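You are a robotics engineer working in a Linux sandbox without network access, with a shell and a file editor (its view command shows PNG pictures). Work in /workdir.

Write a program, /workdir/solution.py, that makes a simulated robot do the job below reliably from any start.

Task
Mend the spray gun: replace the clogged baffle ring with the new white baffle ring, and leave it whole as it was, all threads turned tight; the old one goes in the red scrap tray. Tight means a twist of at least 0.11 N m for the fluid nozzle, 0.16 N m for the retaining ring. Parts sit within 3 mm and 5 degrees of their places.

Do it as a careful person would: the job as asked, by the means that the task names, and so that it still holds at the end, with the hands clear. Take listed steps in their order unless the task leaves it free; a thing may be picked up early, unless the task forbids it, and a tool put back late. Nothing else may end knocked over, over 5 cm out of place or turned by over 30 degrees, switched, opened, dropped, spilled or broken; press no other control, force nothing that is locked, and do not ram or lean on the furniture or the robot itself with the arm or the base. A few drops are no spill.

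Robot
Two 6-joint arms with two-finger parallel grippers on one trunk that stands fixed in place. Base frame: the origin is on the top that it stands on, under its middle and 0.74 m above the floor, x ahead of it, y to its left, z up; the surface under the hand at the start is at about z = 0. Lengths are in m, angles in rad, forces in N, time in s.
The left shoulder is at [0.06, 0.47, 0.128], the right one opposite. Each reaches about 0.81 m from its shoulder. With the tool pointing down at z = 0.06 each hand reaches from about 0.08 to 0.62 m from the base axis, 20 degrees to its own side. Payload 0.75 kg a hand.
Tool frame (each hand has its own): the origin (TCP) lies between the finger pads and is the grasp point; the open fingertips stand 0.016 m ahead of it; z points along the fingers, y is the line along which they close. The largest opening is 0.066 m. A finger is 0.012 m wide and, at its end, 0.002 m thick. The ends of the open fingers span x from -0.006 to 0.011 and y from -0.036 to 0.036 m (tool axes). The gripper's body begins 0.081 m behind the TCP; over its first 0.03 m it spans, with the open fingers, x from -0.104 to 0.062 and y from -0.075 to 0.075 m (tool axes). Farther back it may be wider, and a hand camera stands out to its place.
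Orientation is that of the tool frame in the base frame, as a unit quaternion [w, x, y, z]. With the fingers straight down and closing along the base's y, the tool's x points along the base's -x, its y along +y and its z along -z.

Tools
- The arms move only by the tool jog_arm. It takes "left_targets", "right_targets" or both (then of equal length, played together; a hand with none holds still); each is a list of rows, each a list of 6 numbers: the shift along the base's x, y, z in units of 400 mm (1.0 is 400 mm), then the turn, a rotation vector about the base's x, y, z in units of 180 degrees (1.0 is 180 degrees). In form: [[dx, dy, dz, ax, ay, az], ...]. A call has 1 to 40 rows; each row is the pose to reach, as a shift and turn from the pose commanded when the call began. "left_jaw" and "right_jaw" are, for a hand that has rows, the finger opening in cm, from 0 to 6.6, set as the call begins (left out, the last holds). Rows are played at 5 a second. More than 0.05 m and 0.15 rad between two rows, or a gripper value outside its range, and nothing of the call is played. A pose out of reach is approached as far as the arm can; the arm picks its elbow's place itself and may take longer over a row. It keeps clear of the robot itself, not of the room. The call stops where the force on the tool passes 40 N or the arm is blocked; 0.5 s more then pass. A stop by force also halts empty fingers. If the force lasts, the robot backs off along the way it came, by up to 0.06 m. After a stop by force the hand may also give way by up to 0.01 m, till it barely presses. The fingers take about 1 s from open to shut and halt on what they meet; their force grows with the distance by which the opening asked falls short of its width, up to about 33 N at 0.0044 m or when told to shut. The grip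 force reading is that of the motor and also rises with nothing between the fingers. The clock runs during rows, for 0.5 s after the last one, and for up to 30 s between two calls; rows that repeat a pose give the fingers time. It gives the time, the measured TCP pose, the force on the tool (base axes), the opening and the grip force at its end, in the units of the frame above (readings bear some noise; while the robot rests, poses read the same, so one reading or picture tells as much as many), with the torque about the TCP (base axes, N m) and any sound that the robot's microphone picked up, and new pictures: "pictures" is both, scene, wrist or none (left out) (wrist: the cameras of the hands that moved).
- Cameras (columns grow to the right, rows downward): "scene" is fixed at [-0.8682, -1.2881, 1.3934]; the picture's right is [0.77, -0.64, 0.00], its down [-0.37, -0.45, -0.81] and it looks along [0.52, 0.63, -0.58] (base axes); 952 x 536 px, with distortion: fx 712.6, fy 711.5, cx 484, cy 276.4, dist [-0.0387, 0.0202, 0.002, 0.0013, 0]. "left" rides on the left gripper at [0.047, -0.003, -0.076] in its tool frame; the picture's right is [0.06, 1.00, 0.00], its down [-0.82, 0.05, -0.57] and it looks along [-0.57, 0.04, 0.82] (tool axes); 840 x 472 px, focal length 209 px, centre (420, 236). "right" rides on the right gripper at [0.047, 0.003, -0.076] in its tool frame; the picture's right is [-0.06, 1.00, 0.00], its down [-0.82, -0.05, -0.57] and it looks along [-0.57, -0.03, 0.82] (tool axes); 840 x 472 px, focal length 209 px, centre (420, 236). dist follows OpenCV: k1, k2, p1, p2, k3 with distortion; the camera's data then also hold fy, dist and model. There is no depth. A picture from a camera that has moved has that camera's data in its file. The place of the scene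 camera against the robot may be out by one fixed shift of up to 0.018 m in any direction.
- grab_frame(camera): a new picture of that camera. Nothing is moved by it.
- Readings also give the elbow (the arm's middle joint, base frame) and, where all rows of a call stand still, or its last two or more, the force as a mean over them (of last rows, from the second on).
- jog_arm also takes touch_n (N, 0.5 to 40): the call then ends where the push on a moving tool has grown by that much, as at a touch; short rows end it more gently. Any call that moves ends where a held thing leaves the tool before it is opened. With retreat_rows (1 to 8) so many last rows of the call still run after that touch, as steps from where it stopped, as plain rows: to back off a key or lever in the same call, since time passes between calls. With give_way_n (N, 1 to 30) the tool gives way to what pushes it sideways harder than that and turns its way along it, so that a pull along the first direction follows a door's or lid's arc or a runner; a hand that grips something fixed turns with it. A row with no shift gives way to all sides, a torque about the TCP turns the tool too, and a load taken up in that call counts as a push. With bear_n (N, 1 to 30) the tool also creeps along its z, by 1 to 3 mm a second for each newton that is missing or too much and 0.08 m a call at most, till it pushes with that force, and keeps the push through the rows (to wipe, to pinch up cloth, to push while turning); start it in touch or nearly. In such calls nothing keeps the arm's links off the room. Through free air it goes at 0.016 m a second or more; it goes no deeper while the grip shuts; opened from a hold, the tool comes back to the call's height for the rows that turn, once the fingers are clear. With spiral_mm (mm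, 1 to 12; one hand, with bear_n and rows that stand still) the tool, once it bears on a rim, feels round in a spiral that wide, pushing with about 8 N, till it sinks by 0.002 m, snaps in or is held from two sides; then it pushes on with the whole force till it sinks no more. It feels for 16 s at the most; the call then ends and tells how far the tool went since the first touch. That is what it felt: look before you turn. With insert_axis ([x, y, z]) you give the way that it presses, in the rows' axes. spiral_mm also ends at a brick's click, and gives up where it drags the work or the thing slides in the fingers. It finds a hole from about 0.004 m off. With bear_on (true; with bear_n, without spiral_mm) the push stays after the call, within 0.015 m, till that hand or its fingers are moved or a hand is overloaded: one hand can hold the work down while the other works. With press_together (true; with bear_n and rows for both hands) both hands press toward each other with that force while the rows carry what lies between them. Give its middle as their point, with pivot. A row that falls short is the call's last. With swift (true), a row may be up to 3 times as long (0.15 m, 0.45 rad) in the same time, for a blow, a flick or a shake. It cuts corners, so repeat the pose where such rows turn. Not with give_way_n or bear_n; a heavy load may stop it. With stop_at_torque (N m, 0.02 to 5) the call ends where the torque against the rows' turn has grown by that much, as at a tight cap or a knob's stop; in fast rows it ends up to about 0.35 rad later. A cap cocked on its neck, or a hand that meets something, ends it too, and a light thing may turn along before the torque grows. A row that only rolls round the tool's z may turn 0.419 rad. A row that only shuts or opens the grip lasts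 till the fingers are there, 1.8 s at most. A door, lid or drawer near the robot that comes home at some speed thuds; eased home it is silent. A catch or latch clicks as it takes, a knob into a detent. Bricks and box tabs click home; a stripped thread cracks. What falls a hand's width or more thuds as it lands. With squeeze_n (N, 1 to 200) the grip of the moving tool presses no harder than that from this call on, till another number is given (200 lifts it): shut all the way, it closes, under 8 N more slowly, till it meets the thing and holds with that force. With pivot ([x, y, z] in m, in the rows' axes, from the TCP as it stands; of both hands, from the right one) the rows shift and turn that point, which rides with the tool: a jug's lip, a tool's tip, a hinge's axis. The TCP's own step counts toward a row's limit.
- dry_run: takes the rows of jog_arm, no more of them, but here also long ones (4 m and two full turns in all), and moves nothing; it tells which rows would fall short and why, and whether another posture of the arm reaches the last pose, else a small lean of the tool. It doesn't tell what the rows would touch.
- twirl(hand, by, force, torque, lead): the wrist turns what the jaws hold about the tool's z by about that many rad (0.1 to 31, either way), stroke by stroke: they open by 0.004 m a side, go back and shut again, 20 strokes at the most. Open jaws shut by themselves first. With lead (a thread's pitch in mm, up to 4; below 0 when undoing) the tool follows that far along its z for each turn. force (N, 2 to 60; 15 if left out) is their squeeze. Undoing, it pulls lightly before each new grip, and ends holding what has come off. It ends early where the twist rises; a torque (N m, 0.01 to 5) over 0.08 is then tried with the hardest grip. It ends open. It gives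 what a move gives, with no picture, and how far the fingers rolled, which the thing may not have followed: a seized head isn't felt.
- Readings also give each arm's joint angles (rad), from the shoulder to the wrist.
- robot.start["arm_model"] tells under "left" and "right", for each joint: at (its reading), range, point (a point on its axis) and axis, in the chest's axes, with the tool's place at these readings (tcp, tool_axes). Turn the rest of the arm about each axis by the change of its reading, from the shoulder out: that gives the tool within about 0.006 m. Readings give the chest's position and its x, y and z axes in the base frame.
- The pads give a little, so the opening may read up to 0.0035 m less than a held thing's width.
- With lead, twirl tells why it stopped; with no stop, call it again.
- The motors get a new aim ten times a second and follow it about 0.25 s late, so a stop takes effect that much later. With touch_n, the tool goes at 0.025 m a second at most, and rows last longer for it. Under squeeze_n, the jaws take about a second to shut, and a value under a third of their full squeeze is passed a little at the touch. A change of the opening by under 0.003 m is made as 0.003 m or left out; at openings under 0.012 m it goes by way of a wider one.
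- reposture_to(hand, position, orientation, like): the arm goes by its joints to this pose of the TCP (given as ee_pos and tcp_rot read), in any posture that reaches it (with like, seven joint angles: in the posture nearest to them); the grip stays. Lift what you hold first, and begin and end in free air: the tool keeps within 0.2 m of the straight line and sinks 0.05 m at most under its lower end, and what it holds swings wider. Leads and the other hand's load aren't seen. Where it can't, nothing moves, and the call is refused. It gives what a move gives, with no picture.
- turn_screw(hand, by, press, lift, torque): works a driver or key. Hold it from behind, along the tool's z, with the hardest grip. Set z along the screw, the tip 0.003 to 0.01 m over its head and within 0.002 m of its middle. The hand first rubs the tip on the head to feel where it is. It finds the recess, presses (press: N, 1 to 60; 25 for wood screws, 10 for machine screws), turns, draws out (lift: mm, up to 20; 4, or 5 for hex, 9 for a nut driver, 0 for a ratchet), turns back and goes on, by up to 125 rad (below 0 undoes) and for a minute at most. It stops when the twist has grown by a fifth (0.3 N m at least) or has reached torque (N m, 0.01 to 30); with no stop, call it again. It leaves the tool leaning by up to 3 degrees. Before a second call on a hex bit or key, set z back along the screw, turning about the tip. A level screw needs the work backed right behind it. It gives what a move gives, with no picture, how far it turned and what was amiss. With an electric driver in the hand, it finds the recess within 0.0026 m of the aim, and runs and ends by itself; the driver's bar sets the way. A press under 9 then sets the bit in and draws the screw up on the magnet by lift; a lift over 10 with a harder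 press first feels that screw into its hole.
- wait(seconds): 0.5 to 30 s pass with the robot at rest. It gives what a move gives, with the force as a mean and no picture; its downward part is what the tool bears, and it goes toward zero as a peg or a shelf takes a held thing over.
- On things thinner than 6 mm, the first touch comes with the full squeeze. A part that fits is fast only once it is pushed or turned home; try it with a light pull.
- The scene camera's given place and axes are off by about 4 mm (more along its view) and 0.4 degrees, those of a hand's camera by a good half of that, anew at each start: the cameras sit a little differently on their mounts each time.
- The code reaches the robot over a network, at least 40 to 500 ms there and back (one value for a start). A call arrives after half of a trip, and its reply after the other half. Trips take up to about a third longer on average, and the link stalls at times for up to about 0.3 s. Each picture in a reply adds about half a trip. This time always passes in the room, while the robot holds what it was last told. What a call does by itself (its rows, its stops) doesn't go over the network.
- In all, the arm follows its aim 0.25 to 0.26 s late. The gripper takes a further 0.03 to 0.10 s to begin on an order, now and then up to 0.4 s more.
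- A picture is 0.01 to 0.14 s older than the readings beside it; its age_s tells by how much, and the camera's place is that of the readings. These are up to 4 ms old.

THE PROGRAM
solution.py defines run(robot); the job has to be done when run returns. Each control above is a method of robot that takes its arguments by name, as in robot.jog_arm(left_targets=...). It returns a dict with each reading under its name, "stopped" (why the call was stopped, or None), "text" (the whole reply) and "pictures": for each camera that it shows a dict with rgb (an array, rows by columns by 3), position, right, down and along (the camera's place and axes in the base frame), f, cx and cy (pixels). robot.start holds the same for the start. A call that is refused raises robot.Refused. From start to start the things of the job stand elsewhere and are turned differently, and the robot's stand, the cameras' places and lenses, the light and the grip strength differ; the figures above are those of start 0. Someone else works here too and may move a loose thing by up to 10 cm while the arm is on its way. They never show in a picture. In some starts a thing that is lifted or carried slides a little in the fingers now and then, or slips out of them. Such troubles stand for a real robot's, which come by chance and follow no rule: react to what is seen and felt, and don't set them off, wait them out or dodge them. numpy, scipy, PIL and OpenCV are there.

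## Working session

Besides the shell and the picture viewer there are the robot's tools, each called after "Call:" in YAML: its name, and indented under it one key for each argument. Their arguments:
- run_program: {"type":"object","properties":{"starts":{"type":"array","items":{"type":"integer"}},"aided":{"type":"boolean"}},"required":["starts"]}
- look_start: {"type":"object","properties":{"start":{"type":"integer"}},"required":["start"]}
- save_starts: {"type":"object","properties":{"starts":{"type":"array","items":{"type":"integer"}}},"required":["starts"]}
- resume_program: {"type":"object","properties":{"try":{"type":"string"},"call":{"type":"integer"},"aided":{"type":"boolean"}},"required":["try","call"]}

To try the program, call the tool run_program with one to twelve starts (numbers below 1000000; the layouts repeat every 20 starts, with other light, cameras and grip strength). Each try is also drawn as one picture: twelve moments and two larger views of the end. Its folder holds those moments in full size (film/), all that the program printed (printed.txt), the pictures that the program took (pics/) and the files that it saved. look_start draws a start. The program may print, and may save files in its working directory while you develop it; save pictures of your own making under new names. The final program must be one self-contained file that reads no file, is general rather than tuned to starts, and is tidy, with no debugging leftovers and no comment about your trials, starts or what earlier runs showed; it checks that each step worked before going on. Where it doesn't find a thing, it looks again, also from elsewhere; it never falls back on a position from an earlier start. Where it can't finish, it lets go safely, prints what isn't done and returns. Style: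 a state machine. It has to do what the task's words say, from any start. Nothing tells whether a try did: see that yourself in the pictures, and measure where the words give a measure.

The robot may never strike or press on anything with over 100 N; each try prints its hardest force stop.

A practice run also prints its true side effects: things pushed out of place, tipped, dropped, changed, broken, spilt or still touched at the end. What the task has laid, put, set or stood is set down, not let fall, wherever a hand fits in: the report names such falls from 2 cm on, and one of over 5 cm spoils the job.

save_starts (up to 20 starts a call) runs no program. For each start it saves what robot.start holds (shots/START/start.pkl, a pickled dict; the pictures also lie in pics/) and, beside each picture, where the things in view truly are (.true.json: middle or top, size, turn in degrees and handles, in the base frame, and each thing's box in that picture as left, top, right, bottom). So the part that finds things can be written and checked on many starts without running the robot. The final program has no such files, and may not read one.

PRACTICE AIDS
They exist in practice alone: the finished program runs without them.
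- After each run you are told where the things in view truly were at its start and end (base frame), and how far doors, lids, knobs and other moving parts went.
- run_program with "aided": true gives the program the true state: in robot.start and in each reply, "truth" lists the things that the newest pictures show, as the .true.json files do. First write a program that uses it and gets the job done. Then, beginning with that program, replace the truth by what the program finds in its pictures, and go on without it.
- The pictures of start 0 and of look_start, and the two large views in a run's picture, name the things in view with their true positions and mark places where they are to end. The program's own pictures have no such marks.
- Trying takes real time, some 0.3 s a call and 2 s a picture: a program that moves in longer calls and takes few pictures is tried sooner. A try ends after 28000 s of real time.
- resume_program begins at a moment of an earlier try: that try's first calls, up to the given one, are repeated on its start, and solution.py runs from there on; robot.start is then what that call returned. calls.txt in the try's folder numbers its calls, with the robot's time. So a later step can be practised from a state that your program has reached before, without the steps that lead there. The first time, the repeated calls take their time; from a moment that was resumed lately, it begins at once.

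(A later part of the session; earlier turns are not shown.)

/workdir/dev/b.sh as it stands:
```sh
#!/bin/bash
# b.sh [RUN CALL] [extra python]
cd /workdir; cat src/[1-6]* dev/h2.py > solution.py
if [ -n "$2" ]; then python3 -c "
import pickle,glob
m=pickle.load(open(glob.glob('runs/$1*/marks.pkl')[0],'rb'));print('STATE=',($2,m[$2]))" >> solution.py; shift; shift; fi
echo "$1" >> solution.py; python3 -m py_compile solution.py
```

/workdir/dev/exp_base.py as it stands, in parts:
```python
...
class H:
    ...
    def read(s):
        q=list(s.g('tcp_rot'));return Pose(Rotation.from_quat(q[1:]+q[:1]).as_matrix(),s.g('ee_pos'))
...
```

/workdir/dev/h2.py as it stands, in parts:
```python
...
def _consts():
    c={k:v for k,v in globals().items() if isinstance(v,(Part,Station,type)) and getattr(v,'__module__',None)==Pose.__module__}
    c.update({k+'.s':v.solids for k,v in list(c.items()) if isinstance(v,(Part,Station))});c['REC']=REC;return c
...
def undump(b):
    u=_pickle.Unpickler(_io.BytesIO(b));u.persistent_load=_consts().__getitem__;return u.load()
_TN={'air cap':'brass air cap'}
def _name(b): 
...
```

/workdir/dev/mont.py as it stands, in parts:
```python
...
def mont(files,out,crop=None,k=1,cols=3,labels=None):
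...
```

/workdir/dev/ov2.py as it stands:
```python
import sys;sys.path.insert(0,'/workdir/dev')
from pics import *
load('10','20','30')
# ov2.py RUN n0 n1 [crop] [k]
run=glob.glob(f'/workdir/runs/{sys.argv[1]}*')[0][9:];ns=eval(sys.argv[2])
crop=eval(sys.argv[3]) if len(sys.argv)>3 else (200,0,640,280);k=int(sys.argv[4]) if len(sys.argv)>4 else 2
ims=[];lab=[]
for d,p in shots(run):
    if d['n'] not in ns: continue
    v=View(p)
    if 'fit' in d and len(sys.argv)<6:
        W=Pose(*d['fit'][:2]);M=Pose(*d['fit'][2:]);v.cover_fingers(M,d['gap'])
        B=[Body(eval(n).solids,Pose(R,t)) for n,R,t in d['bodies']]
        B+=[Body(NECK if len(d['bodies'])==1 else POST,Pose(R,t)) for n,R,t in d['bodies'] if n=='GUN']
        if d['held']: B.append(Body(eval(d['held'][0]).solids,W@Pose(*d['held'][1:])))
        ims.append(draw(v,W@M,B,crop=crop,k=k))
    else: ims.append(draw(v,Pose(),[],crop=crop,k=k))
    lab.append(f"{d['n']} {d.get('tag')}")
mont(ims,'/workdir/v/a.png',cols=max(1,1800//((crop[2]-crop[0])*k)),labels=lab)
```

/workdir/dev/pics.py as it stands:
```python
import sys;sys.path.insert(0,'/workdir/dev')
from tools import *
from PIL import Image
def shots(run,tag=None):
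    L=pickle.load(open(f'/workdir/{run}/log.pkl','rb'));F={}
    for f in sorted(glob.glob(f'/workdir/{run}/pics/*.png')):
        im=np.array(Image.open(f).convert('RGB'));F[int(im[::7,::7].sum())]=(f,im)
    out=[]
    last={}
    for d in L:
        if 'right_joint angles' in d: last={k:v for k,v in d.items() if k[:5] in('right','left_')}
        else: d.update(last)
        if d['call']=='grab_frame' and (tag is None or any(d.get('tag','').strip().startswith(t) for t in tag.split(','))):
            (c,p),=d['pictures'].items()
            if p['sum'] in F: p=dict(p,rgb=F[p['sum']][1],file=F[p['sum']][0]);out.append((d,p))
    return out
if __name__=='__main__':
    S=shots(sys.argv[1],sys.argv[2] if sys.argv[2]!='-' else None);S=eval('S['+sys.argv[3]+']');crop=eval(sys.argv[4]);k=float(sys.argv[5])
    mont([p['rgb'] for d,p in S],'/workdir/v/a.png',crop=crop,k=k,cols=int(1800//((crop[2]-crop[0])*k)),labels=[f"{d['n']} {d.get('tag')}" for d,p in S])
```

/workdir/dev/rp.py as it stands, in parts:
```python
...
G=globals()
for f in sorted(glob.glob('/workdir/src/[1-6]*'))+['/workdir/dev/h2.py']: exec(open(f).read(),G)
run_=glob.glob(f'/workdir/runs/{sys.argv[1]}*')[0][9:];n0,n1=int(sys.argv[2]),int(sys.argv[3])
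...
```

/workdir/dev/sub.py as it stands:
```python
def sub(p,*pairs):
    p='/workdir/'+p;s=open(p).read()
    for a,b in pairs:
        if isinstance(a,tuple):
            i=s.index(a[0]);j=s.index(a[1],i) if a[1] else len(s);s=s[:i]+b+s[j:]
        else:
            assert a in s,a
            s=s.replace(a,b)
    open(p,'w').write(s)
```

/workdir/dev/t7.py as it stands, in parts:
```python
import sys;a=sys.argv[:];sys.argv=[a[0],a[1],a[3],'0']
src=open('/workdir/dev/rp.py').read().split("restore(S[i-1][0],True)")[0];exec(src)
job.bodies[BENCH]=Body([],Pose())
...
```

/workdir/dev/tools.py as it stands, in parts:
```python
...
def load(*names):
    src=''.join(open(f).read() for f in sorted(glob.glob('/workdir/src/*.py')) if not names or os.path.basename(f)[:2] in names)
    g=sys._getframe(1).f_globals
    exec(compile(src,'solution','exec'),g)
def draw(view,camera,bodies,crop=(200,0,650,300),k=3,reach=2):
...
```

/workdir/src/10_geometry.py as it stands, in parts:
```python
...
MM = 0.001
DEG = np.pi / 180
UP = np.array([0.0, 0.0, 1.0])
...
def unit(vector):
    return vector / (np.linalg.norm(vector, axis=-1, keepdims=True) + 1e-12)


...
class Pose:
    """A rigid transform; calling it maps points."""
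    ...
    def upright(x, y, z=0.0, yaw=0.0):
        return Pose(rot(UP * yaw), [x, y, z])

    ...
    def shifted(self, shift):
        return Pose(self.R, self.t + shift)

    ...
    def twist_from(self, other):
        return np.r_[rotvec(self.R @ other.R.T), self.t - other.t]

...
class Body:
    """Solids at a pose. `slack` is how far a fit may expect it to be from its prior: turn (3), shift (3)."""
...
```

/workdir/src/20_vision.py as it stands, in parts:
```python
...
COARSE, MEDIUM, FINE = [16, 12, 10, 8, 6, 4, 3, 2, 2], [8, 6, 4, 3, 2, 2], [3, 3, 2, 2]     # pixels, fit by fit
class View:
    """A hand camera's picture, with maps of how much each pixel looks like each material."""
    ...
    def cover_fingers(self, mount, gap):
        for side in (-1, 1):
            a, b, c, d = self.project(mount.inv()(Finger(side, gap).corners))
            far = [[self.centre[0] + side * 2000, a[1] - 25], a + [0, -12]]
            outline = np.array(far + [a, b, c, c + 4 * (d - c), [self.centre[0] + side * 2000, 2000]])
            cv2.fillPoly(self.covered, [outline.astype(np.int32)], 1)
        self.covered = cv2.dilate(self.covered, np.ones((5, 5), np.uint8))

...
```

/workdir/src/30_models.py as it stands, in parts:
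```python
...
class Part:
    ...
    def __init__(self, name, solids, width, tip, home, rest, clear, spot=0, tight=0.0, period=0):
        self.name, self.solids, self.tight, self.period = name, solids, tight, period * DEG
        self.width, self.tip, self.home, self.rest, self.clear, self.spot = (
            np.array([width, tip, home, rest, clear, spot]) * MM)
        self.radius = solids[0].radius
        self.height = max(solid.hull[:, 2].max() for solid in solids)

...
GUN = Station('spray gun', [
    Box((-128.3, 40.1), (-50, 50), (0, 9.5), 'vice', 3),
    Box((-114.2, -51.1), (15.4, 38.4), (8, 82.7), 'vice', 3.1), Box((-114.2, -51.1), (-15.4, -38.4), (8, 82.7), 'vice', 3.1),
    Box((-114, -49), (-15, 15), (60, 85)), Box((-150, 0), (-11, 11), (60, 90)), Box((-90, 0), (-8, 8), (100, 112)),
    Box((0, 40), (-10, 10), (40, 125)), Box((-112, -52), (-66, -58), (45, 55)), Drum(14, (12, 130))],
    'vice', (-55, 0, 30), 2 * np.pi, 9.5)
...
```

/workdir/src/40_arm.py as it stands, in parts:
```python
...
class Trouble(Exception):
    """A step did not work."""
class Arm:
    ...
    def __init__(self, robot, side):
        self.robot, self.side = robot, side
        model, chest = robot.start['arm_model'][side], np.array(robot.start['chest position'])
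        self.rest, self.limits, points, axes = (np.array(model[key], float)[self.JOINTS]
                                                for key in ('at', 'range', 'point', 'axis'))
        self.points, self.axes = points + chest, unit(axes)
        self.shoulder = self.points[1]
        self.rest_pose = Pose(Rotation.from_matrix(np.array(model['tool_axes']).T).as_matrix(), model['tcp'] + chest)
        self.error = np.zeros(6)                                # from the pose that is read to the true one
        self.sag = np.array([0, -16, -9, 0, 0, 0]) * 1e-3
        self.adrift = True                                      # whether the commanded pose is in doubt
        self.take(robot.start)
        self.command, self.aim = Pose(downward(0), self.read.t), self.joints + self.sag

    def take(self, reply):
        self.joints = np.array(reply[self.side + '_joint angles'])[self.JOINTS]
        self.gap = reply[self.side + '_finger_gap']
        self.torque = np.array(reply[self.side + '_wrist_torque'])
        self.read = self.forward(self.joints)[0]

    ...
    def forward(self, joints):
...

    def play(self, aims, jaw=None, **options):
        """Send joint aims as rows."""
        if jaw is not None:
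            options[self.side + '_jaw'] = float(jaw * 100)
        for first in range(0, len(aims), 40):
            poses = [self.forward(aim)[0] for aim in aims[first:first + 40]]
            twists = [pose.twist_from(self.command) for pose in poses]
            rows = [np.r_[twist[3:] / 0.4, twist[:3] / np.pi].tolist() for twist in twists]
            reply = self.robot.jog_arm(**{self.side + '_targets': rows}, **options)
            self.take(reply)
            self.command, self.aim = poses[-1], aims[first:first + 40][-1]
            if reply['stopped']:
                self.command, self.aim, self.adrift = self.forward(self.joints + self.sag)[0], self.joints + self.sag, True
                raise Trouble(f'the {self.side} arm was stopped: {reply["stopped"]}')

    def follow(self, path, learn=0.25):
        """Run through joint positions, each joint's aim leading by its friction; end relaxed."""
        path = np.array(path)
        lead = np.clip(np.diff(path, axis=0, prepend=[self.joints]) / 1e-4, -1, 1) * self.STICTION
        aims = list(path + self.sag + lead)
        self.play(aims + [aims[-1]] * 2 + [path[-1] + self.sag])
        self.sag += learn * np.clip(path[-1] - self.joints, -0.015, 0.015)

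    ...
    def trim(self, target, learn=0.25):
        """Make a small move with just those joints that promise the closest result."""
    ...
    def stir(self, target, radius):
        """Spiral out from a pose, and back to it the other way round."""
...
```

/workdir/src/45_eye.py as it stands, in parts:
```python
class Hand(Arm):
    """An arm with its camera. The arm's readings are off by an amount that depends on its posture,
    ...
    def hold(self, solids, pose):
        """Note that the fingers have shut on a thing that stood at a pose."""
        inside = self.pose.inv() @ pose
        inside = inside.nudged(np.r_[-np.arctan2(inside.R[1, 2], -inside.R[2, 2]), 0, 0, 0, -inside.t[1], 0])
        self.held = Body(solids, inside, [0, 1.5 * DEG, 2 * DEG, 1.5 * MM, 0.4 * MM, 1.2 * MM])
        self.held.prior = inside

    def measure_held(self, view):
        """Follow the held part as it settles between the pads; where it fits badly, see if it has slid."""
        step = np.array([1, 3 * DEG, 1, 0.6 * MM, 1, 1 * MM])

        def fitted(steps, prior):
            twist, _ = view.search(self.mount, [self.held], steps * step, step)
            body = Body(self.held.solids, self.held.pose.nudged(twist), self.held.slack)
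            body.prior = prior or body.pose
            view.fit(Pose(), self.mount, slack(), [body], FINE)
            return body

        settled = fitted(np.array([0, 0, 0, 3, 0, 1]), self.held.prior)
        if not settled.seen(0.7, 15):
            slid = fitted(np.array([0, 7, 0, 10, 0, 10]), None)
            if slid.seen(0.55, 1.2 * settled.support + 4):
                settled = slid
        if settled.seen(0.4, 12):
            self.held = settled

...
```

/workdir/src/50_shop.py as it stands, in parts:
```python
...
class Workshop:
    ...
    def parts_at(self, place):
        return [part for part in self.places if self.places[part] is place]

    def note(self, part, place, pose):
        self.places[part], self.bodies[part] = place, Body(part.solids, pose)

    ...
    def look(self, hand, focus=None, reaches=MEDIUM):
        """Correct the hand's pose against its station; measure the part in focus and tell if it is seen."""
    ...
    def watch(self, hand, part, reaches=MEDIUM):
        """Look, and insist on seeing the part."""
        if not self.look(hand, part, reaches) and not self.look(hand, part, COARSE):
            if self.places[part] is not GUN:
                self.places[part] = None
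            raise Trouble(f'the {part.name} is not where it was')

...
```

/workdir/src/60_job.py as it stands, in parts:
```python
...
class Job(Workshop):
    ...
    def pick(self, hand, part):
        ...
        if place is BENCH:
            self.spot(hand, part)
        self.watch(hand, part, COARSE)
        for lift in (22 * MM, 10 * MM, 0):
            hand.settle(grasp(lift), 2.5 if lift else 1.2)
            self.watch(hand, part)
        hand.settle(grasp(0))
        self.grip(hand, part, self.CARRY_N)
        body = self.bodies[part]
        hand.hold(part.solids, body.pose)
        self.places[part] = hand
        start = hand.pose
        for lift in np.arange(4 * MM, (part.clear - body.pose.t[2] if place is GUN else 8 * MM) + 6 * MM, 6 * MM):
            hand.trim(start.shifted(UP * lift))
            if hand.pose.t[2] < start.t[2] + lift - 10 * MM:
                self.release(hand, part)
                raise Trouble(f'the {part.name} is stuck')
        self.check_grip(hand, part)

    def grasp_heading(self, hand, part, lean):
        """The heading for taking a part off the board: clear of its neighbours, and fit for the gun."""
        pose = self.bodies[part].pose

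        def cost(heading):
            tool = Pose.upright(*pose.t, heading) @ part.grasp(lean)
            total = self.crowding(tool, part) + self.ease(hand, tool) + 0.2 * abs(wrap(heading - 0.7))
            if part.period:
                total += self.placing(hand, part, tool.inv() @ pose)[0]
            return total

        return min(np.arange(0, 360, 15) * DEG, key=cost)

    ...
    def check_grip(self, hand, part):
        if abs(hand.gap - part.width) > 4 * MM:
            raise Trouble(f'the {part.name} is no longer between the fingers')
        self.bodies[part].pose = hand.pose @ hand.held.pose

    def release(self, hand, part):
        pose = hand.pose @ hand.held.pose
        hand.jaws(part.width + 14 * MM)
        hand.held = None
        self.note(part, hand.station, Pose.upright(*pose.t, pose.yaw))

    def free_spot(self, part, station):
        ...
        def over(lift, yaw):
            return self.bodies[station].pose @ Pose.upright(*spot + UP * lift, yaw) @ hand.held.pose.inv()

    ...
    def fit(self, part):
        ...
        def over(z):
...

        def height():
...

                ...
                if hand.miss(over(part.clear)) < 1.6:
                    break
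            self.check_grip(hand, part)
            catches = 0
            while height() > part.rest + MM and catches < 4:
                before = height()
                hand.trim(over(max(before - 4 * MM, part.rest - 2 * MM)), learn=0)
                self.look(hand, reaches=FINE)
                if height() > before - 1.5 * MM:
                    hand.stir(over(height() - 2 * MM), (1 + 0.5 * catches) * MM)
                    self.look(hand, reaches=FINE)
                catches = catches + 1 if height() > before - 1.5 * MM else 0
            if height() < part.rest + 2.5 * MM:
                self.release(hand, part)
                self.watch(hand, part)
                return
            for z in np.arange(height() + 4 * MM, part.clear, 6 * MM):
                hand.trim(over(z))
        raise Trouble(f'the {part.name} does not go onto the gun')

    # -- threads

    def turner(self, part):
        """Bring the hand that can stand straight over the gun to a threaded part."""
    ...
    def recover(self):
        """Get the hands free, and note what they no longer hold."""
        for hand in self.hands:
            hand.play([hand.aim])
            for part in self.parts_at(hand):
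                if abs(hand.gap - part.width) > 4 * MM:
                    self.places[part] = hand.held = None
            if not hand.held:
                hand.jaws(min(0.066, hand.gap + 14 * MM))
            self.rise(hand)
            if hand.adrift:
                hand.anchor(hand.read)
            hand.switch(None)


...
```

```bash
cd /workdir && cat > /tmp/e1.py <<'EOF'
import sys;sys.path.insert(0,'/workdir/dev')
from sub import sub
sub('src/40_arm.py',
("""        self.points, self.axes = points + chest, unit(axes)
""","""        self.signs = np.array([np.sign(axes[0, 2]), 1, 1, np.sign(axes[0, 2]), 1, np.sign(axes[0, 2])])    # the left arm is a mirror image
        self.rest, self.points, self.axes = self.rest * self.signs, points + chest, unit(axes) * self.signs[:, None]
"""),
("""[self.JOINTS]
        self.gap""","""[self.JOINTS] * self.signs
        self.gap"""),
(("    def play(self","    def follow("),'''    def play(self, aims, jaw=None, **options):
        """Send joint aims as rows, with more between them where a step is too long."""
        if jaw is not None:
            options[self.side + '_jaw'] = round(float(jaw) * 100, 2)
        steps = [(self.aim, self.command)]
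        for aim in aims:
            last, twist = steps[-1][0], self.forward(aim)[0].twist_from(steps[-1][1])
            count = int(max(np.linalg.norm(twist[:3]) / 0.142, np.linalg.norm(twist[3:]) / 0.04)) + 1
            steps += [(between, self.forward(between)[0]) for between in np.linspace(last, aim, count + 1)[1:]]
        for first in range(1, len(steps), 40):
            twists = [pose.twist_from(self.command) for _, pose in steps[first:first + 40]]
            rows = [np.r_[twist[3:] / 0.4, twist[:3] / np.pi].tolist() for twist in twists]
            reply = self.robot.jog_arm(**{self.side + '_targets': rows}, **options)
            self.take(reply)
            self.aim, self.command = steps[first:first + 40][-1]
            if reply['stopped']:
                self.aim, self.command, self.adrift = self.joints, self.read, True
                raise Trouble(f'the {self.side} arm was stopped: {reply["stopped"]}')

'''))
sub('src/45_eye.py',
("slid = fitted(np.array([0, 7, 0, 10, 0, 10]), None)","slid = fitted(np.array([0, 14, 0, 13, 0, 10]), None)"))
sub('src/30_models.py',
("""        self.radius = solids[0].radius
""","""        self.guided = self.rest + 0.2 * (self.clear - self.rest)       # below this it can only slide home
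        self.radius = solids[0].radius
"""))
sub('src/60_job.py',
(("""        body = self.bodies[part]
        hand.hold(""","    def grasp_heading"),'''        hand.hold(part.solids, self.bodies[part].pose)
        self.places[part] = hand
        self.lift(hand, part)
        self.check_grip(hand, part)

    def lift(self, hand, part):
        """Raise the held part in small steps till it is clear of what it stood on."""
        start = hand.pose
        way = part.clear - (start @ hand.held.pose).t[2] if hand.station is GUN else 8 * MM
        for lift in np.arange(4 * MM, way + 6 * MM, 6 * MM):
            hand.trim(start.shifted(UP * lift))
            if hand.pose.t[2] < start.t[2] + lift - 10 * MM:
                self.release(hand, part)
                raise Trouble(f'the {part.name} is stuck')

'''),
(("""                if height() > before - 1.5 * MM:
                    hand.stir""","        raise Trouble(f'the {part.name} does not go onto"),'''                if height() > before - 1.5 * MM:
                    if height() < part.guided:
                        break
                    hand.stir(over(height() - 2 * MM), (1 + 0.5 * catches) * MM)
                    self.look(hand, reaches=FINE)
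                catches = catches + 1 if height() > before - 1.5 * MM else 0
            if height() < part.guided:
                self.release(hand, part)
                self.watch(hand, part)
                if self.bodies[part].pose.t[2] > part.rest + 3 * MM:
                    raise Trouble(f'the {part.name} does not settle on the gun')
                return
            for z in np.arange(height() + 4 * MM, part.clear, 6 * MM):
                hand.trim(over(z))
'''),
("""        self.note(part, hand.station, Pose.upright(*pose.t, pose.yaw))
""","""        if hand.station is GUN and part.rest < pose.t[2] < part.guided:
            pose.t[2] = (pose.t[2] + part.rest) / 2
        self.note(part, hand.station, Pose.upright(*pose.t, pose.yaw))
"""),
(("""            for part in self.parts_at(hand):
                if abs""","            if not hand.held:"),'''            for part in self.parts_at(hand):
                pose = hand.pose @ hand.held.pose
                if abs(hand.gap - part.width) > 4 * MM:
                    hand.held = None
                    self.note(part, None, pose)
                elif hand.station is GUN and pose.t[2] < part.guided:
                    self.release(hand, part)
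                else:
                    self.lift(hand, part)
'''))
EOF
python3 /tmp/e1.py && dev/b.sh 'TROUBLES=3' && grep -n "SLIPPED\|TROUBLE\|slid" runs/030_start7/trace.txt | cut -c1-200 | head; grep -n "held" runs/030_start7/trace.txt | cut -c1-220 | head -8
```

```text
104: 237 TROUBLE scrap the old baffle : row 1 steps farther than a row can; nothing moved
106: 241 TROUBLE scrap the old baffle : row 1 steps farther than a row can; nothing moved
108: 245 TROUBLE scrap the old baffle : row 1 steps farther than a row can; nothing moved
110: 249 TROUBLE scrap the old baffle : row 1 steps farther than a row can; nothing moved
48: 106 r sight parts board True [ 231.6 -277.4] -85 err[ 1.5 -0.2  0.   0.   0.  -1.4] rel[ 80.9   5.5 201.1] h39  | held[ 82.2   3.8 179.2] tl[ 0.1 -0.7] in[ 2.7  0.  21.9] 0/0 true [ 238. -359.] z161 y-10 t24
49: 108 r look16  rel[81.2  0.4 92. ] h38 BOA36/43 | held[82.6 -1.6 70.1] tl[-0.1  0.1] in[ 2.7  0.  21.9] 0/0 true [ 233. -360.] z51 y-11 t25
50: 109 r look16 False rel[81.3  0.3 91.8] h38 BOA36/43 | held[82.7 -1.7 69.9] tl[-0.1  0. ] in[ 2.7  0.  21.9] 0/0 true [ 233. -360.] z51 y-11 t25 | ring[-75.   20.2  14.5] y-0.1 true [ 250. -200.] z14 y-87 t0
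51: 112 r look8  rel[80.3  2.9 44.4] h38 BOA37/38 | held[81.8  1.2 22.5] tl[-0.3 -0.8] in[ 2.7  0.  21.9] 0/0 true [ 235. -359.] z4 y-12 t24
52: 115 r look3  rel[80.6  2.1 36. ] h38 BOA40/40 | held[84.9 -4.4 10.7] tl[-3.9  6. ] in[ 7.7 -0.  25.3] 68/82 true [ 235. -360.] z7 y-9 t8
61: 142 r sight parts board True [ 234.3 -276.6] -85 err[ 1.2 -0.   0.   0.   0.  -0.4] rel[ 29.   -2.  199.4] h84  | held[ 31.6  -2.3 170.5] tl[-0.5 -0.3] in[ 2.3 -0.  28.9] 76/82 y74.0 true [ 234. -307.] z169 y-13 t1
62: 144 r look16  rel[30.3  2.  94.8] h85 BOA50/52 | held[32.9  1.4 66. ] tl[-0.4  0.6] in[ 2.3 -0.1 28.8] 76/82 y74.8 true [ 237. -309.] z65 y-12 t1
63: 145 r look16 True rel[30.2  1.9 94.8] h85 BOA50/52 RIN96/96 | held[32.8  1.3 66. ] tl[-0.5  0.5] in[ 2.3 -0.1 28.8] 76/82 y74.9 true [ 237. -309.] z65 y-12 t1 | ring[83.6  0.8  8. ] true [ 238. -360.] z8 y-8 t0
```

```bash
cd /workdir && python3 dev/rp.py 030_start7 103 115 | cut -c1-220; python3 dev/ov2.py 030_start7 '[103,104,106,108,112,115]' '(270,130,570,400)' 2 raw; sed -n 40,48p runs/030_start7/trace.txt | cut -c1-200
```

```text
  81 r look8 True rel[ -0.2   0.2 160.3] h-133 GUN36/47 NOZ6/16 CAP78/90 RIN33/52 | ring[ -0.1  -0.1 140.6] true [148. -79.] z142 y-68 t0
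  81 == take off the ring
  84 r sight spray gun True [148.3 -79.7] -123 err[ 1.4  1.1 -0.   0.   0.  -1.7] rel[ -0.8   1.3 232. ] h-30 
  86 r look16 True rel[ -0.5   0.6 232. ] h-30 GUN57/84 NOZ16/16 CAP76/85 RIN58/65 | ring[ -0.2   0.1 140.1] true [148. -79.] z142 y-68 t0
  89 r look8 True rel[ -1.1   2.4 182.1] h-30 GUN56/88 NOZ14/16 CAP78/87 RIN39/50 | ring[ -0.1   0.1 140.2] true [148. -79.] z142 y-68 t0
  91 r look8 True rel[  0.7   3.1 171.2] h-30 GUN50/83 NOZ10/16 CAP77/86 RIN38/51 | ring[ -0.2   0.  140.6] true [148. -79.] z142 y-68 t0
  93 r look8 True rel[ -0.7   2.7 161.7] h-30 GUN55/87 NOZ8/16 CAP75/85 RIN33/51 | ring[ -0.2   0.1 140.6] true [148. -79.] z142 y-68 t0
  94 grip retaining ring 45.9
 106 r sight parts board True [ 231.6 -277.4] -85 err[ 1.5 -0.2  0.   0.   0.  -1.4] rel[ 80.9   5.5 201.1] h39  | held[ 82.2   3.8 179.2] tl[ 0.1 -0.7] in[ 2.7  0.  21.9] 0/0 true [ 238. -359.] z161 Traceback (most recent call last):
  File "/workdir/dev/rp.py", line 29, in <module>
    restore(S[i-1][0],True);ims=[];lab=[]
    ~~~~~~~^^^^^^^^^^^^^^^^
  File "/workdir/dev/rp.py", line 16, in restore
    side=list(d['pictures'])[0];h=getattr(job,side);h.robot=REC;h.take(d)
                                                                ~~~~~~^^^
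  File "<string>", line 35, in take
AttributeError: 'Hand' object has no attribute 'signs'
```

View /workdir/v/a.png

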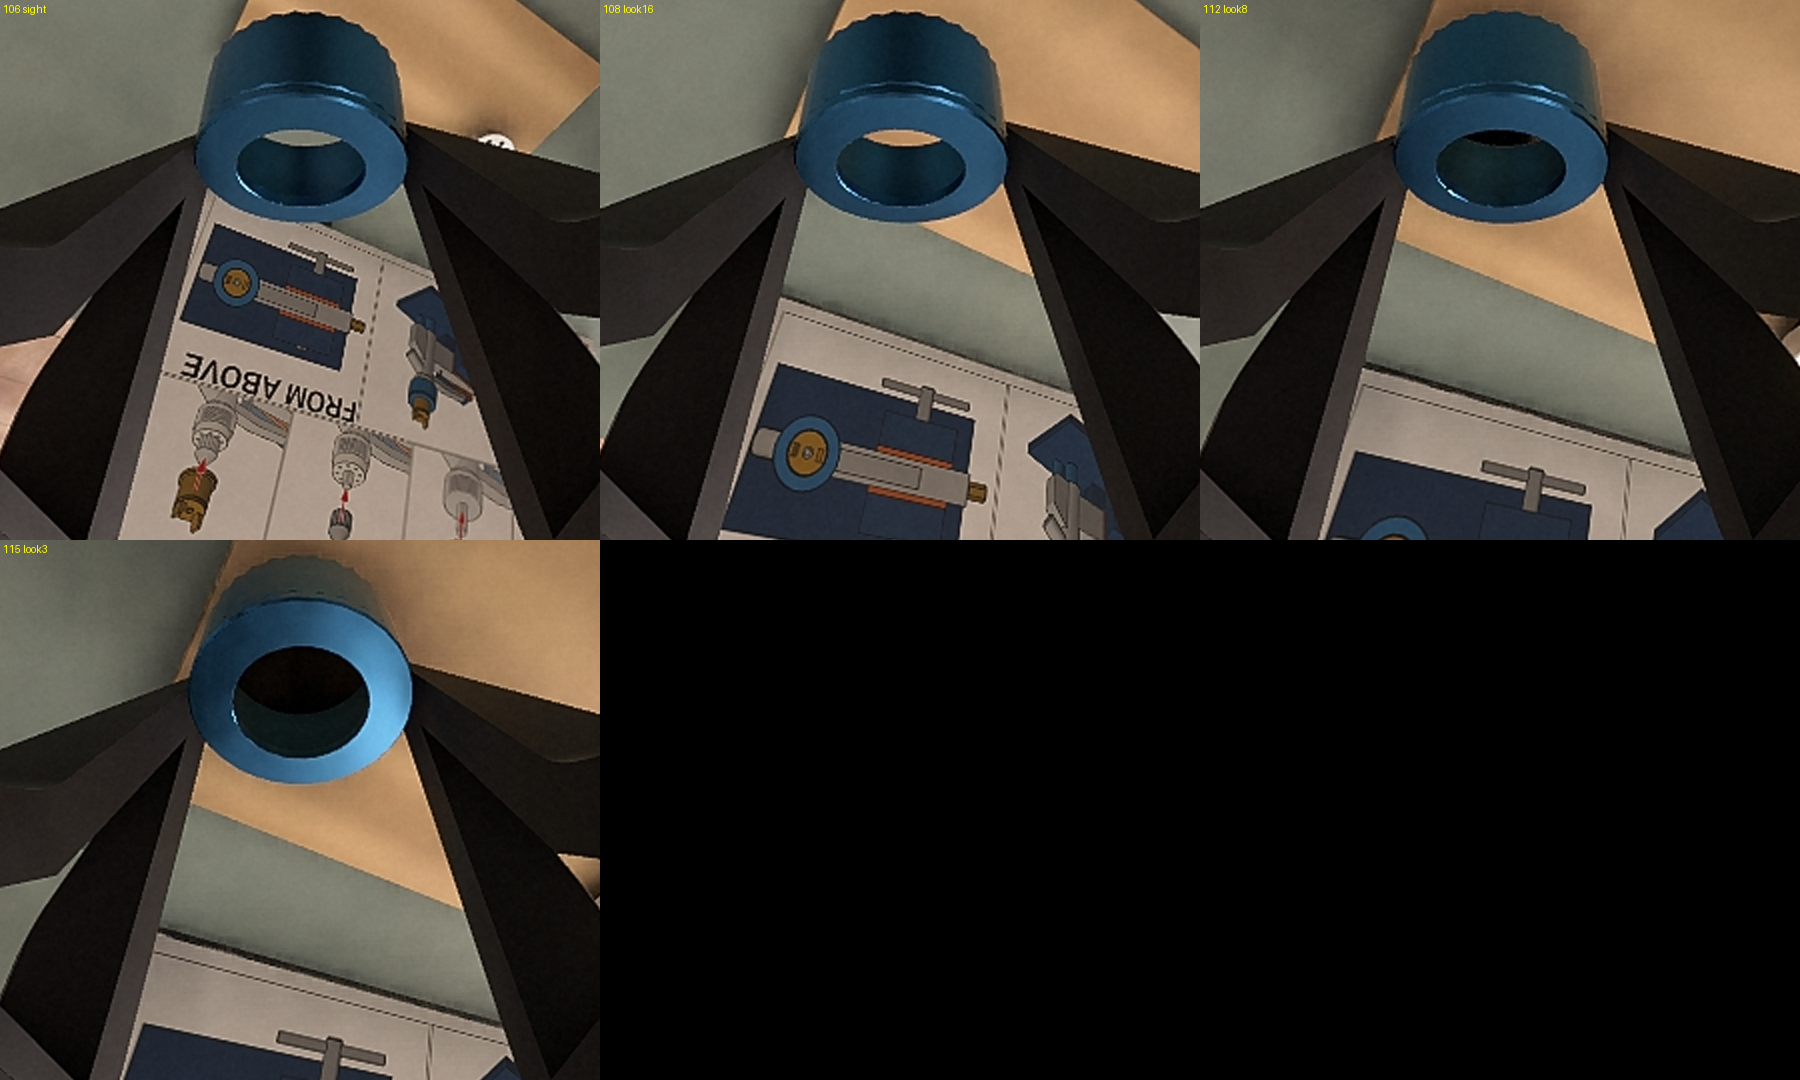

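```bash
cd /workdir && cat > /tmp/e2.py <<'EOF'
import sys;sys.path.insert(0,'/workdir/dev')
from sub import sub
sub('dev/h2.py',
("""    u=_pickle.Unpickler(_io.BytesIO(b));u.persistent_load=_consts().__getitem__;return u.load()
""","""    u=_pickle.Unpickler(_io.BytesIO(b));u.persistent_load=_consts().__getitem__;o=u.load()
    for h in o[0].hands:
        if not hasattr(h,'signs'):
            s=np.sign(h.axes[0,2]);h.signs=S=np.array([s,1,1,s,1,s]);h.rest=h.rest*S;h.axes=h.axes*S[:,None];h.joints=h.joints*S;h.aim=h.aim*S;h.sag=h.sag*S
            h.corrections={k:(e,g*S) for k,(e,g) in h.corrections.items()}
    return o
"""))
EOF
python3 /tmp/e2.py; cat > dev/hs.py <<'EOF'
# hs.py RUN n : held-part measurement on picture n, starting from the recorded held pose
import sys;sys.path.insert(0,'/workdir/dev')
from pics import *
import time
G=globals()
for f in sorted(glob.glob('/workdir/src/[1-6]*'))+['/workdir/dev/h2.py']: exec(open(f).read(),G)
run_=glob.glob(f'/workdir/runs/{sys.argv[1]}*')[0][9:];ims=[]
for d,p in shots(run_):
    if d['n'] not in eval(sys.argv[2]): continue
    h=Hand.__new__(Hand);h.mount=Pose(*d['fit'][2:]);o=eval(d['held'][0])
    h.held=Body(o.solids,Pose(*d['held'][1:]),[0,1.5*DEG,2*DEG,1.5*MM,.4*MM,1.2*MM]);h.held.prior=p0=h.held.pose
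    v=View(p);v.cover_fingers(h.mount,d['gap']);t=time.time();h.measure_held(v)
    print(d['n'],h.held.pose.twist_from(p0)/U,'%.0f/%.0f'%(h.held.support,h.held.edges),'%.1fs'%(time.time()-t))
    ims.append(draw(v,h.mount,[h.held],crop=(320,120,520,300),k=3))
mont(ims,'/workdir/v/a.png',cols=3)
EOF
python3 dev/hs.py 030_start7 '[106,108,112]'; cat dev/pics.py
```

```text
106 [0. 0. 0. 0. 0. 0.] 0/0 0.2s
108 [0. 0. 0. 0. 0. 0.] 0/0 0.1s
112 [0. 0. 0. 0. 0. 0.] 0/0 0.1s
import sys;sys.path.insert(0,'/workdir/dev')
from tools import *
from PIL import Image
def shots(run,tag=None):
    L=pickle.load(open(f'/workdir/{run}/log.pkl','rb'));F={}
    for f in sorted(glob.glob(f'/workdir/{run}/pics/*.png')):
        im=np.array(Image.open(f).convert('RGB'));F[int(im[::7,::7].sum())]=(f,im)
    out=[]
    last={}
    for d in L:
        if 'right_joint angles' in d: last={k:v for k,v in d.items() if k[:5] in('right','left_')}
        else: d.update(last)
        if d['call']=='grab_frame' and (tag is None or any(d.get('tag','').strip().startswith(t) for t in tag.split(','))):
            (c,p),=d['pictures'].items()
            if p['sum'] in F: p=dict(p,rgb=F[p['sum']][1],file=F[p['sum']][0]);out.append((d,p))
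    return out
if __name__=='__main__':
    S=shots(sys.argv[1],sys.argv[2] if sys.argv[2]!='-' else None);S=eval('S['+sys.argv[3]+']');crop=eval(sys.argv[4]);k=float(sys.argv[5])
    mont([p['rgb'] for d,p in S],'/workdir/v/a.png',crop=crop,k=k,cols=int(1800//((crop[2]-crop[0])*k)),labels=[f"{d['n']} {d.get('tag')}" for d,p in S])
```

Call:
run_program:
  starts: [6,15,3,1,5,8,10,11]
  aided: true

```text
start 6: the program ran to its end; ended at 556 s after 262 calls; force stops 3, the hardest at 42 N; side effects: sg worn is still touched; picture: runs/031_start6/film.png
truly, at the start (base frame, m): spray gun vice middle [0.27, 0.071, 0.083], turned -104.0 degrees; white baffle ring middle [0.322, -0.11, 0.019], turned -104.0 degrees; brass air cap middle [0.264, 0.016, 0.173], turned -104.0 degrees; fluid nozzle middle [0.264, 0.016, 0.167], turned -104.0 degrees; retaining ring middle [0.264, 0.016, 0.149], turned -104.0 degrees; red scrap tray inside top [0.264, 0.339, 0.004], turned -72.0 degrees; spray gun leaflet middle [0.517, 0.127, 0.133], turned -81.0 degrees; gun parts board middle [0.285, -0.178, 0.011], turned -104.0 degrees; red scrap tray middle [0.264, 0.339, 0.014], turned -72.0 degrees
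truly, at the end (base frame, m): spray gun vice middle [0.263, 0.072, 0.083], turned -109.0 degrees; white baffle ring middle [0.322, -0.11, 0.019], turned -104.0 degrees; brass air cap middle [0.281, -0.194, 0.027], turned -104.0 degrees; fluid nozzle middle [0.252, 0.017, 0.168], turned -62.0 degrees; retaining ring middle [0.265, -0.256, 0.02], turned -68.0 degrees; clogged baffle ring middle [0.251, 0.017, 0.15], turned -134.0 degrees; red scrap tray inside top [0.264, 0.339, 0.004], turned -72.0 degrees; gun parts board middle [0.285, -0.178, 0.011], turned -104.0 degrees; spray gun leaflet middle [0.517, 0.127, 0.133], turned -81.0 degrees; red scrap tray middle [0.264, 0.339, 0.014], turned -72.0 degrees; first print browser page middle [0.363, -0.642, 0.553], turned to -44.0 degrees (shut -55.0, open 55.0); second print browser page middle [0.346, -0.707, 0.553], turned to -36.0 degrees (shut -55.0, open 55.0)
truly, parts that move: first print browser page turns from -55 (shut) to 55 (open) degrees: -44 at the start, -44 to -44 on the way, -44 at the end; second print browser page turns from -55 (shut) to 55 (open) degrees: -36 at the start, -36 to -36 on the way, -36 at the end
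  27 TROUBLE unscrew the ring : the left arm was stopped: stopped in row 4 (left hand): the force on the tool passed its limit at 40 N (the readings are from after the stop); the commanded pose is now
  58 MOVED brass air cap [0.264, 0.016, 0.173] -> [0.258, 0.016, 0.173] -104.0 -106.0 tilt 0 since 57
  58 MOVED fluid nozzle [0.264, 0.016, 0.167] -> [0.258, 0.016, 0.167] -104.0 -106.0 tilt 0 since 57
  58 MOVED retaining ring [0.264, 0.016, 0.149] -> [0.258, 0.016, 0.151] -104.0 -175.0 tilt 0 since 57
 225 TROUBLE unscrew the nozzle : the left arm was stopped: stopped in row 8 (left hand): the force on the tool passed its limit at 40 N (the readings are from after the stop); the commanded pose is n
 244 TROUBLE unscrew the nozzle : the left arm was stopped: stopped in row 4 (left hand): the force on the tool passed its limit at 42 N (the readings are from after the stop); the commanded pose is n
 262 TROUBLE unscrew the nozzle : the left arm was stopped: stopped in row 4 (left hand): the held thing left the tool; the commanded pose is now the measured one
END unscrew the nozzle 262 cpu 20

start 15: the program ran to its end; ended at 185 s after 86 calls; force stops 0; side effects: none; picture: runs/031_start15/film.png
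truly, at the start (base frame, m): spray gun vice middle [0.265, 0.096, 0.083], turned -142.0 degrees; white baffle ring middle [0.336, -0.159, 0.019], turned -93.0 degrees; brass air cap middle [0.226, 0.057, 0.173], turned -142.0 degrees; retaining ring middle [0.226, 0.057, 0.149], turned -142.0 degrees; red scrap tray inside top [0.253, 0.297, 0.004], turned -86.0 degrees; red scrap tray middle [0.253, 0.297, 0.014], turned -86.0 degrees; first print browser page middle [0.363, -0.692, 0.553], turned to -44.0 degrees (shut -55.0, open 55.0); second print browser page middle [0.346, -0.757, 0.553], turned to -36.0 degrees (shut -55.0, open 55.0); spray gun leaflet middle [0.562, 0.06, 0.133], turned -92.0 degrees; gun parts board middle [0.311, -0.232, 0.011], turned -93.0 degrees
truly, at the end (base frame, m): spray gun vice middle [0.265, 0.096, 0.083], turned -142.0 degrees; white baffle ring middle [0.336, -0.159, 0.019], turned -93.0 degrees; brass air cap middle [0.226, 0.057, 0.173], turned -142.0 degrees; fluid nozzle middle [0.226, 0.057, 0.167], turned -142.0 degrees; retaining ring middle [0.226, 0.056, 0.154], turned -94.0 degrees; red scrap tray inside top [0.253, 0.297, 0.004], turned -86.0 degrees; gun parts board middle [0.311, -0.232, 0.011], turned -93.0 degrees; red scrap tray middle [0.253, 0.297, 0.014], turned -86.0 degrees; spray gun leaflet middle [0.562, 0.06, 0.133], turned -92.0 degrees
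truly, parts that move: first print browser page turns from -55 (shut) to 55 (open) degrees: -44 at the start, -44 to -44 on the way, -44 at the end; second print browser page turns from -55 (shut) to 55 (open) degrees: -36 at the start, -36 to -36 on the way, -36 at the end
  71 TROUBLE take off the ring : the right hand does not get over the spray gun
  75 TROUBLE unscrew the ring : row 1 steps farther than a row can; nothing moved
  79 TROUBLE unscrew the ring : row 1 steps farther than a row can; nothing moved
  83 TROUBLE unscrew the ring : row 1 steps farther than a row can; nothing moved
END unscrew the ring 83 cpu 12

start 3: the program ran to its end; ended at 1624 s after 1007 calls; force stops 0; side effects: none; picture: runs/031_start3/film.png
truly, at the start (base frame, m): spray gun vice middle [0.232, 0.079, 0.083], turned -111.0 degrees; white baffle ring middle [0.255, -0.173, 0.019], turned -81.0 degrees; brass air cap middle [0.218, 0.025, 0.173], turned -111.0 degrees; fluid nozzle middle [0.218, 0.025, 0.167], turned -111.0 degrees; retaining ring middle [0.218, 0.025, 0.149], turned -111.0 degrees; red scrap tray inside top [0.219, 0.304, 0.004], turned -120.0 degrees; first print browser page middle [0.313, -0.692, 0.553], turned to -44.0 degrees (shut -55.0, open 55.0); red scrap tray middle [0.219, 0.304, 0.014], turned -120.0 degrees; second print browser page middle [0.296, -0.757, 0.553], turned to -36.0 degrees (shut -55.0, open 55.0); spray gun leaflet middle [0.483, -0.053, 0.133], turned -82.0 degrees; gun parts board middle [0.247, -0.251, 0.011], turned -81.0 degrees
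truly, at the end (base frame, m): spray gun vice middle [0.231, 0.079, 0.083], turned -111.0 degrees; brass air cap middle [0.217, 0.026, 0.172], turned -112.0 degrees; fluid nozzle middle [0.218, 0.026, 0.167], turned 116.0 degrees; retaining ring middle [0.218, 0.026, 0.149], turned -151.0 degrees; clogged baffle ring middle [0.218, 0.304, 0.009], turned 61.0 degrees; red scrap tray inside top [0.219, 0.304, 0.004], turned -120.0 degrees; red scrap tray middle [0.219, 0.304, 0.014], turned -120.0 degrees; gun parts board middle [0.247, -0.251, 0.011], turned -81.0 degrees; first print browser page middle [0.313, -0.692, 0.553], turned to -44.0 degrees (shut -55.0, open 55.0); second print browser page middle [0.296, -0.757, 0.553], turned to -36.0 degrees (shut -55.0, open 55.0)
truly, parts that move: first print browser page turns from -55 (shut) to 55 (open) degrees: -44 at the start, -44 to -44 on the way, -44 at the end; second print browser page turns from -55 (shut) to 55 (open) degrees: -36 at the start, -36 to -36 on the way, -36 at the end
 118 r look16 False rel[83.   4.1 86.8] h45 BOA42/45 | held[84.2  2.  66.1] tl[ 0.3 -0.2] in[ 4.2 -0.1 20.3] 59/80 true [ 263. -332.] z65 y-66 t1 | ring[-75.   20.   14.4] y0.0 true [ 255. -173.] z14 
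 264 r look16 False rel[-18.6   2.9  89.9] h75 BOA39/39 RIN8/8 | held[-18.3   2.8  67.7] tl[0.6 0. ] in[ 3.  -0.2 22.1] 35/40 true [ 247. -232.] z68 y-1 t2 | ring[82.4  1.3  7.7] true [ 262. -332.] z8
END None 1007 cpu 55

start 1: the program ran to its end; ended at 1600 s after 937 calls; force stops 0; side effects: none; picture: runs/031_start1/film.png
truly, at the start (base frame, m): spray gun vice middle [0.201, 0.043, 0.083], turned -73.0 degrees; white baffle ring middle [0.169, -0.203, 0.019], turned -58.0 degrees; brass air cap middle [0.223, -0.007, 0.173], turned -73.0 degrees; fluid nozzle middle [0.223, -0.007, 0.167], turned -73.0 degrees; retaining ring middle [0.223, -0.007, 0.149], turned -73.0 degrees; red scrap tray inside top [0.134, 0.256, 0.004], turned -113.0 degrees; spray gun leaflet middle [0.419, -0.069, 0.133], turned -91.0 degrees; red scrap tray middle [0.134, 0.256, 0.014], turned -113.0 degrees; gun parts board middle [0.192, -0.277, 0.011], turned -58.0 degrees
truly, at the end (base frame, m): spray gun vice middle [0.201, 0.043, 0.083], turned -74.0 degrees; brass air cap middle [0.223, -0.007, 0.172], turned -73.0 degrees; retaining ring middle [0.223, -0.008, 0.149], turned -25.0 degrees; clogged baffle ring middle [0.133, 0.256, 0.009], turned -113.0 degrees; red scrap tray inside top [0.134, 0.256, 0.004], turned -113.0 degrees; gun parts board middle [0.192, -0.277, 0.011], turned -58.0 degrees; red scrap tray middle [0.134, 0.256, 0.014], turned -113.0 degrees; first print browser page middle [0.212, -0.742, 0.553], turned to -44.0 degrees (shut -55.0, open 55.0); spray gun leaflet middle [0.419, -0.069, 0.133], turned -91.0 degrees
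truly, parts that move: first print browser page turns from -55 (shut) to 55 (open) degrees: -44 at the start, -44 to -44 on the way, -44 at the end
 111 r look16 False rel[76.   2.9 93.2] h46 BOA45/49 | held[77.4 -0.5 72.6] tl[-2.2  0.8] in[ 3.3 -0.1 20.7] 70/81 true [ 235. -346.] z65 y15 t0 | ring[-75.1  20.1  14.5] y0.0 true [ 169. -203.] z14 y
END None 937 cpu 48

start 5: the program ran to its end; ended at 1415 s after 947 calls; force stops 0; side effects: none; picture: runs/031_start5/film.png
truly, at the start (base frame, m): spray gun vice middle [0.175, 0.022, 0.083], turned -115.0 degrees; white baffle ring middle [0.316, -0.168, 0.019], turned -87.0 degrees; brass air cap middle [0.158, -0.031, 0.173], turned -115.0 degrees; retaining ring middle [0.158, -0.031, 0.149], turned -115.0 degrees; red scrap tray inside top [0.27, 0.254, 0.004], turned -110.0 degrees; gun parts board middle [0.301, -0.244, 0.011], turned -87.0 degrees; red scrap tray middle [0.27, 0.254, 0.014], turned -110.0 degrees; spray gun leaflet middle [0.584, 0.062, 0.133], turned -92.0 degrees
truly, at the end (base frame, m): spray gun vice middle [0.175, 0.022, 0.083], turned -115.0 degrees; brass air cap middle [0.158, -0.031, 0.172], turned -116.0 degrees; retaining ring middle [0.158, -0.031, 0.149], turned 120.0 degrees; clogged baffle ring middle [0.27, 0.253, 0.009], turned 72.0 degrees; red scrap tray inside top [0.27, 0.254, 0.004], turned -110.0 degrees; red scrap tray middle [0.27, 0.254, 0.014], turned -110.0 degrees; gun parts board middle [0.301, -0.245, 0.011], turned -86.0 degrees; first print browser page middle [0.363, -0.692, 0.553], turned to -44.0 degrees (shut -55.0, open 55.0); second print browser page middle [0.346, -0.757, 0.553], turned to -36.0 degrees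 (shut -55.0, open 55.0)
truly, parts that move: first print browser page turns from -55 (shut) to 55 (open) degrees: -44 at the start, -44 to -44 on the way, -44 at the end; second print browser page turns from -55 (shut) to 55 (open) degrees: -36 at the start, -36 to -36 on the way, -36 at the end
 118 r look16 False rel[80.7  1.2 87. ] h43 BOA40/44 | held[82.8 -1.2 67.9] tl[-0.3  0.7] in[ 3.1 -0.2 19.2] 58/80 true [ 306. -326.] z67 y-170 t1 | ring[-75.   20.2  14.5] y-0.0 true [ 316. -168.] z1
END None 947 cpu 45

start 8: the program ran to its end; ended at 1813 s after 979 calls; force stops 0; side effects: none; picture: runs/031_start8/film.png
truly, at the start (base frame, m): spray gun vice middle [0.234, -0.01, 0.083], turned -106.0 degrees; white baffle ring middle [0.236, -0.205, 0.019], turned -74.0 degrees; brass air cap middle [0.226, -0.065, 0.173], turned -106.0 degrees; fluid nozzle middle [0.226, -0.065, 0.167], turned -106.0 degrees; retaining ring middle [0.226, -0.065, 0.149], turned -106.0 degrees; red scrap tray inside top [0.224, 0.24, 0.004], turned -82.0 degrees; spray gun leaflet middle [0.461, -0.146, 0.133], turned -96.0 degrees; gun parts board middle [0.237, -0.282, 0.011], turned -74.0 degrees; red scrap tray middle [0.224, 0.24, 0.014], turned -82.0 degrees
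truly, at the end (base frame, m): spray gun vice middle [0.234, -0.012, 0.083], turned -107.0 degrees; brass air cap middle [0.224, -0.067, 0.172], turned -108.0 degrees; retaining ring middle [0.225, -0.067, 0.149], turned 128.0 degrees; clogged baffle ring middle [0.225, 0.239, 0.009], turned 125.0 degrees; red scrap tray inside top [0.224, 0.24, 0.004], turned -82.0 degrees; gun parts board middle [0.237, -0.282, 0.011], turned -74.0 degrees; red scrap tray middle [0.224, 0.24, 0.014], turned -82.0 degrees; spray gun leaflet middle [0.461, -0.146, 0.133], turned -96.0 degrees
 109 r look16 False rel[80.5  1.8 88.5] h48 BOA40/45 | held[82.3 -0.4 67.6] tl[0.1 0.1] in[ 2.7 -0.2 20.9] 63/80 true [ 261. -360.] z67 y3 t2 | ring[-75.   20.   14.4] y0.0 true [ 236. -205.] z14 y-74
 253 r look16 False rel[-23.1   1.5  86.6] h48 BOA44/44 NEW3/3 | held[-21.5  -0.8  66.4] tl[0.4 0.7] in[ 2.4 -0.2 20.2] 36/43 true [ 231. -262.] z67 y178 t2 | ring[-76.1  19.8  14.4] y0.1 true [ 236. 
END None 979 cpu 50

start 10: the program ran to its end; ended at 835 s after 336 calls; force stops 0; side effects: sg worn is still touched; picture: runs/031_start10/film.png
truly, at the start (base frame, m): spray gun vice middle [0.248, -0.093, 0.083], turned -106.0 degrees; white baffle ring middle [0.22, -0.261, 0.019], turned -73.0 degrees; brass air cap middle [0.239, -0.148, 0.173], turned -106.0 degrees; fluid nozzle middle [0.239, -0.148, 0.167], turned -106.0 degrees; retaining ring middle [0.239, -0.148, 0.149], turned -106.0 degrees; red scrap tray inside top [0.261, 0.216, 0.004], turned -70.0 degrees; gun parts board middle [0.223, -0.339, 0.011], turned -73.0 degrees; spray gun leaflet middle [0.46, -0.124, 0.133], turned -87.0 degrees; red scrap tray middle [0.261, 0.216, 0.014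], turned -70.0 degrees
truly, at the end (base frame, m): spray gun vice middle [0.248, -0.093, 0.083], turned -106.0 degrees; white baffle ring middle [0.22, -0.261, 0.019], turned -73.0 degrees; brass air cap middle [0.219, -0.375, 0.027], turned 17.0 degrees; fluid nozzle middle [0.217, -0.32, 0.022], turned -172.0 degrees; retaining ring middle [0.247, -0.417, 0.02], turned 179.0 degrees; clogged baffle ring middle [0.174, 0.118, 0.264], turned 114.0 degrees; red scrap tray inside top [0.261, 0.216, 0.004], turned -70.0 degrees; red scrap tray middle [0.261, 0.216, 0.014], turned -70.0 degrees; gun parts board middle [0.223, -0.339, 0.011], turned -73.0 degrees; spray gun leaflet middle [0.46, -0.124, 0.133], turned -87.0 degrees
 112 r look16 False rel[80.1  0.8 90.3] h33 BOA42/46 | held[81.6 -2.2 70.2] tl[-0.9 -0.1] in[ 3.5 -0.1 20.1] 64/81 true [ 245. -418.] z67 y180 t1 | ring[-75.1  20.1  14.5] y0.0 true [ 220. -261.] z14 
 229 r look16 False rel[-20.6   1.8  89.3] h48 BOA42/42 | held[-19.5   0.1  68.6] tl[ 0.3 -0.6] in[ 1.9  0.1 20.7] 40/43 true [ 218. -320.] z69 y-172 t1 | ring[-76.2  19.8  14.4] y0.1 true [ 220. -261
 255 l look8 FAIL rel[ -2.9  -4.  185.2] h-60 GUN6/7 NEC1/16 OLD79/87 | ring[ -0.    0.1 144.7] y0.2 true [ 239. -148.] z145 y-106 t0
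 255 TROUBLE scrap the old baffle : the spray gun is not where it was
 273 TROUBLE scrap the old baffle : the spray gun is not where it was
 319 TROUBLE scrap the old baffle : the left hand does not get over the scrap tray
 336 TROUBLE scrap the old baffle : the left hand does not get over the scrap tray
END scrap the old baffle 336 cpu 48

start 11: the program ran to its end; ended at 1353 s after 961 calls; force stops 0; side effects: none; picture: runs/031_start11/film.png
truly, at the start (base frame, m): spray gun vice middle [0.264, 0.028, 0.083], turned -89.0 degrees; white baffle ring middle [0.315, -0.162, 0.019], turned -96.0 degrees; brass air cap middle [0.272, -0.027, 0.173], turned -89.0 degrees; fluid nozzle middle [0.272, -0.027, 0.167], turned -89.0 degrees; retaining ring middle [0.272, -0.027, 0.149], turned -89.0 degrees; red scrap tray inside top [0.303, 0.315, 0.004], turned -112.0 degrees; gun parts board middle [0.288, -0.235, 0.011], turned -96.0 degrees; red scrap tray middle [0.303, 0.315, 0.014], turned -112.0 degrees; spray gun leaflet middle [0.529, -0.114, 0.133], turned -103.0 degrees
truly, at the end (base frame, m): spray gun vice middle [0.264, 0.027, 0.083], turned -89.0 degrees; brass air cap middle [0.271, -0.028, 0.172], turned -89.0 degrees; retaining ring middle [0.272, -0.028, 0.149], turned 138.0 degrees; clogged baffle ring middle [0.303, 0.315, 0.009], turned -97.0 degrees; red scrap tray inside top [0.303, 0.315, 0.004], turned -112.0 degrees; red scrap tray middle [0.303, 0.315, 0.014], turned -112.0 degrees; gun parts board middle [0.288, -0.235, 0.011], turned -96.0 degrees; first print browser page middle [0.363, -0.692, 0.553], turned to -44.0 degrees (shut -55.0, open 55.0); second print browser page middle [0.346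, -0.757, 0.553], turned to -36.0 degrees (shut -55.0, open 55.0)
truly, parts that move: first print browser page turns from -55 (shut) to 55 (open) degrees: -44 at the start, -44 to -44 on the way, -44 at the end; second print browser page turns from -55 (shut) to 55 (open) degrees: -36 at the start, -36 to -36 on the way, -36 at the end
 104 r look16 False rel[81.   2.3 88.4] h38 BOA42/45 | held[83.6 -0.1 67.2] tl[-0.8  0.6] in[ 3.4 -0.1 21.2] 70/82 true [ 279. -317.] z66 y-11 t0 | ring[-75.3  20.2  14.5] y-0.0 true [ 315. -162.] z14
END None 961 cpu 48
```

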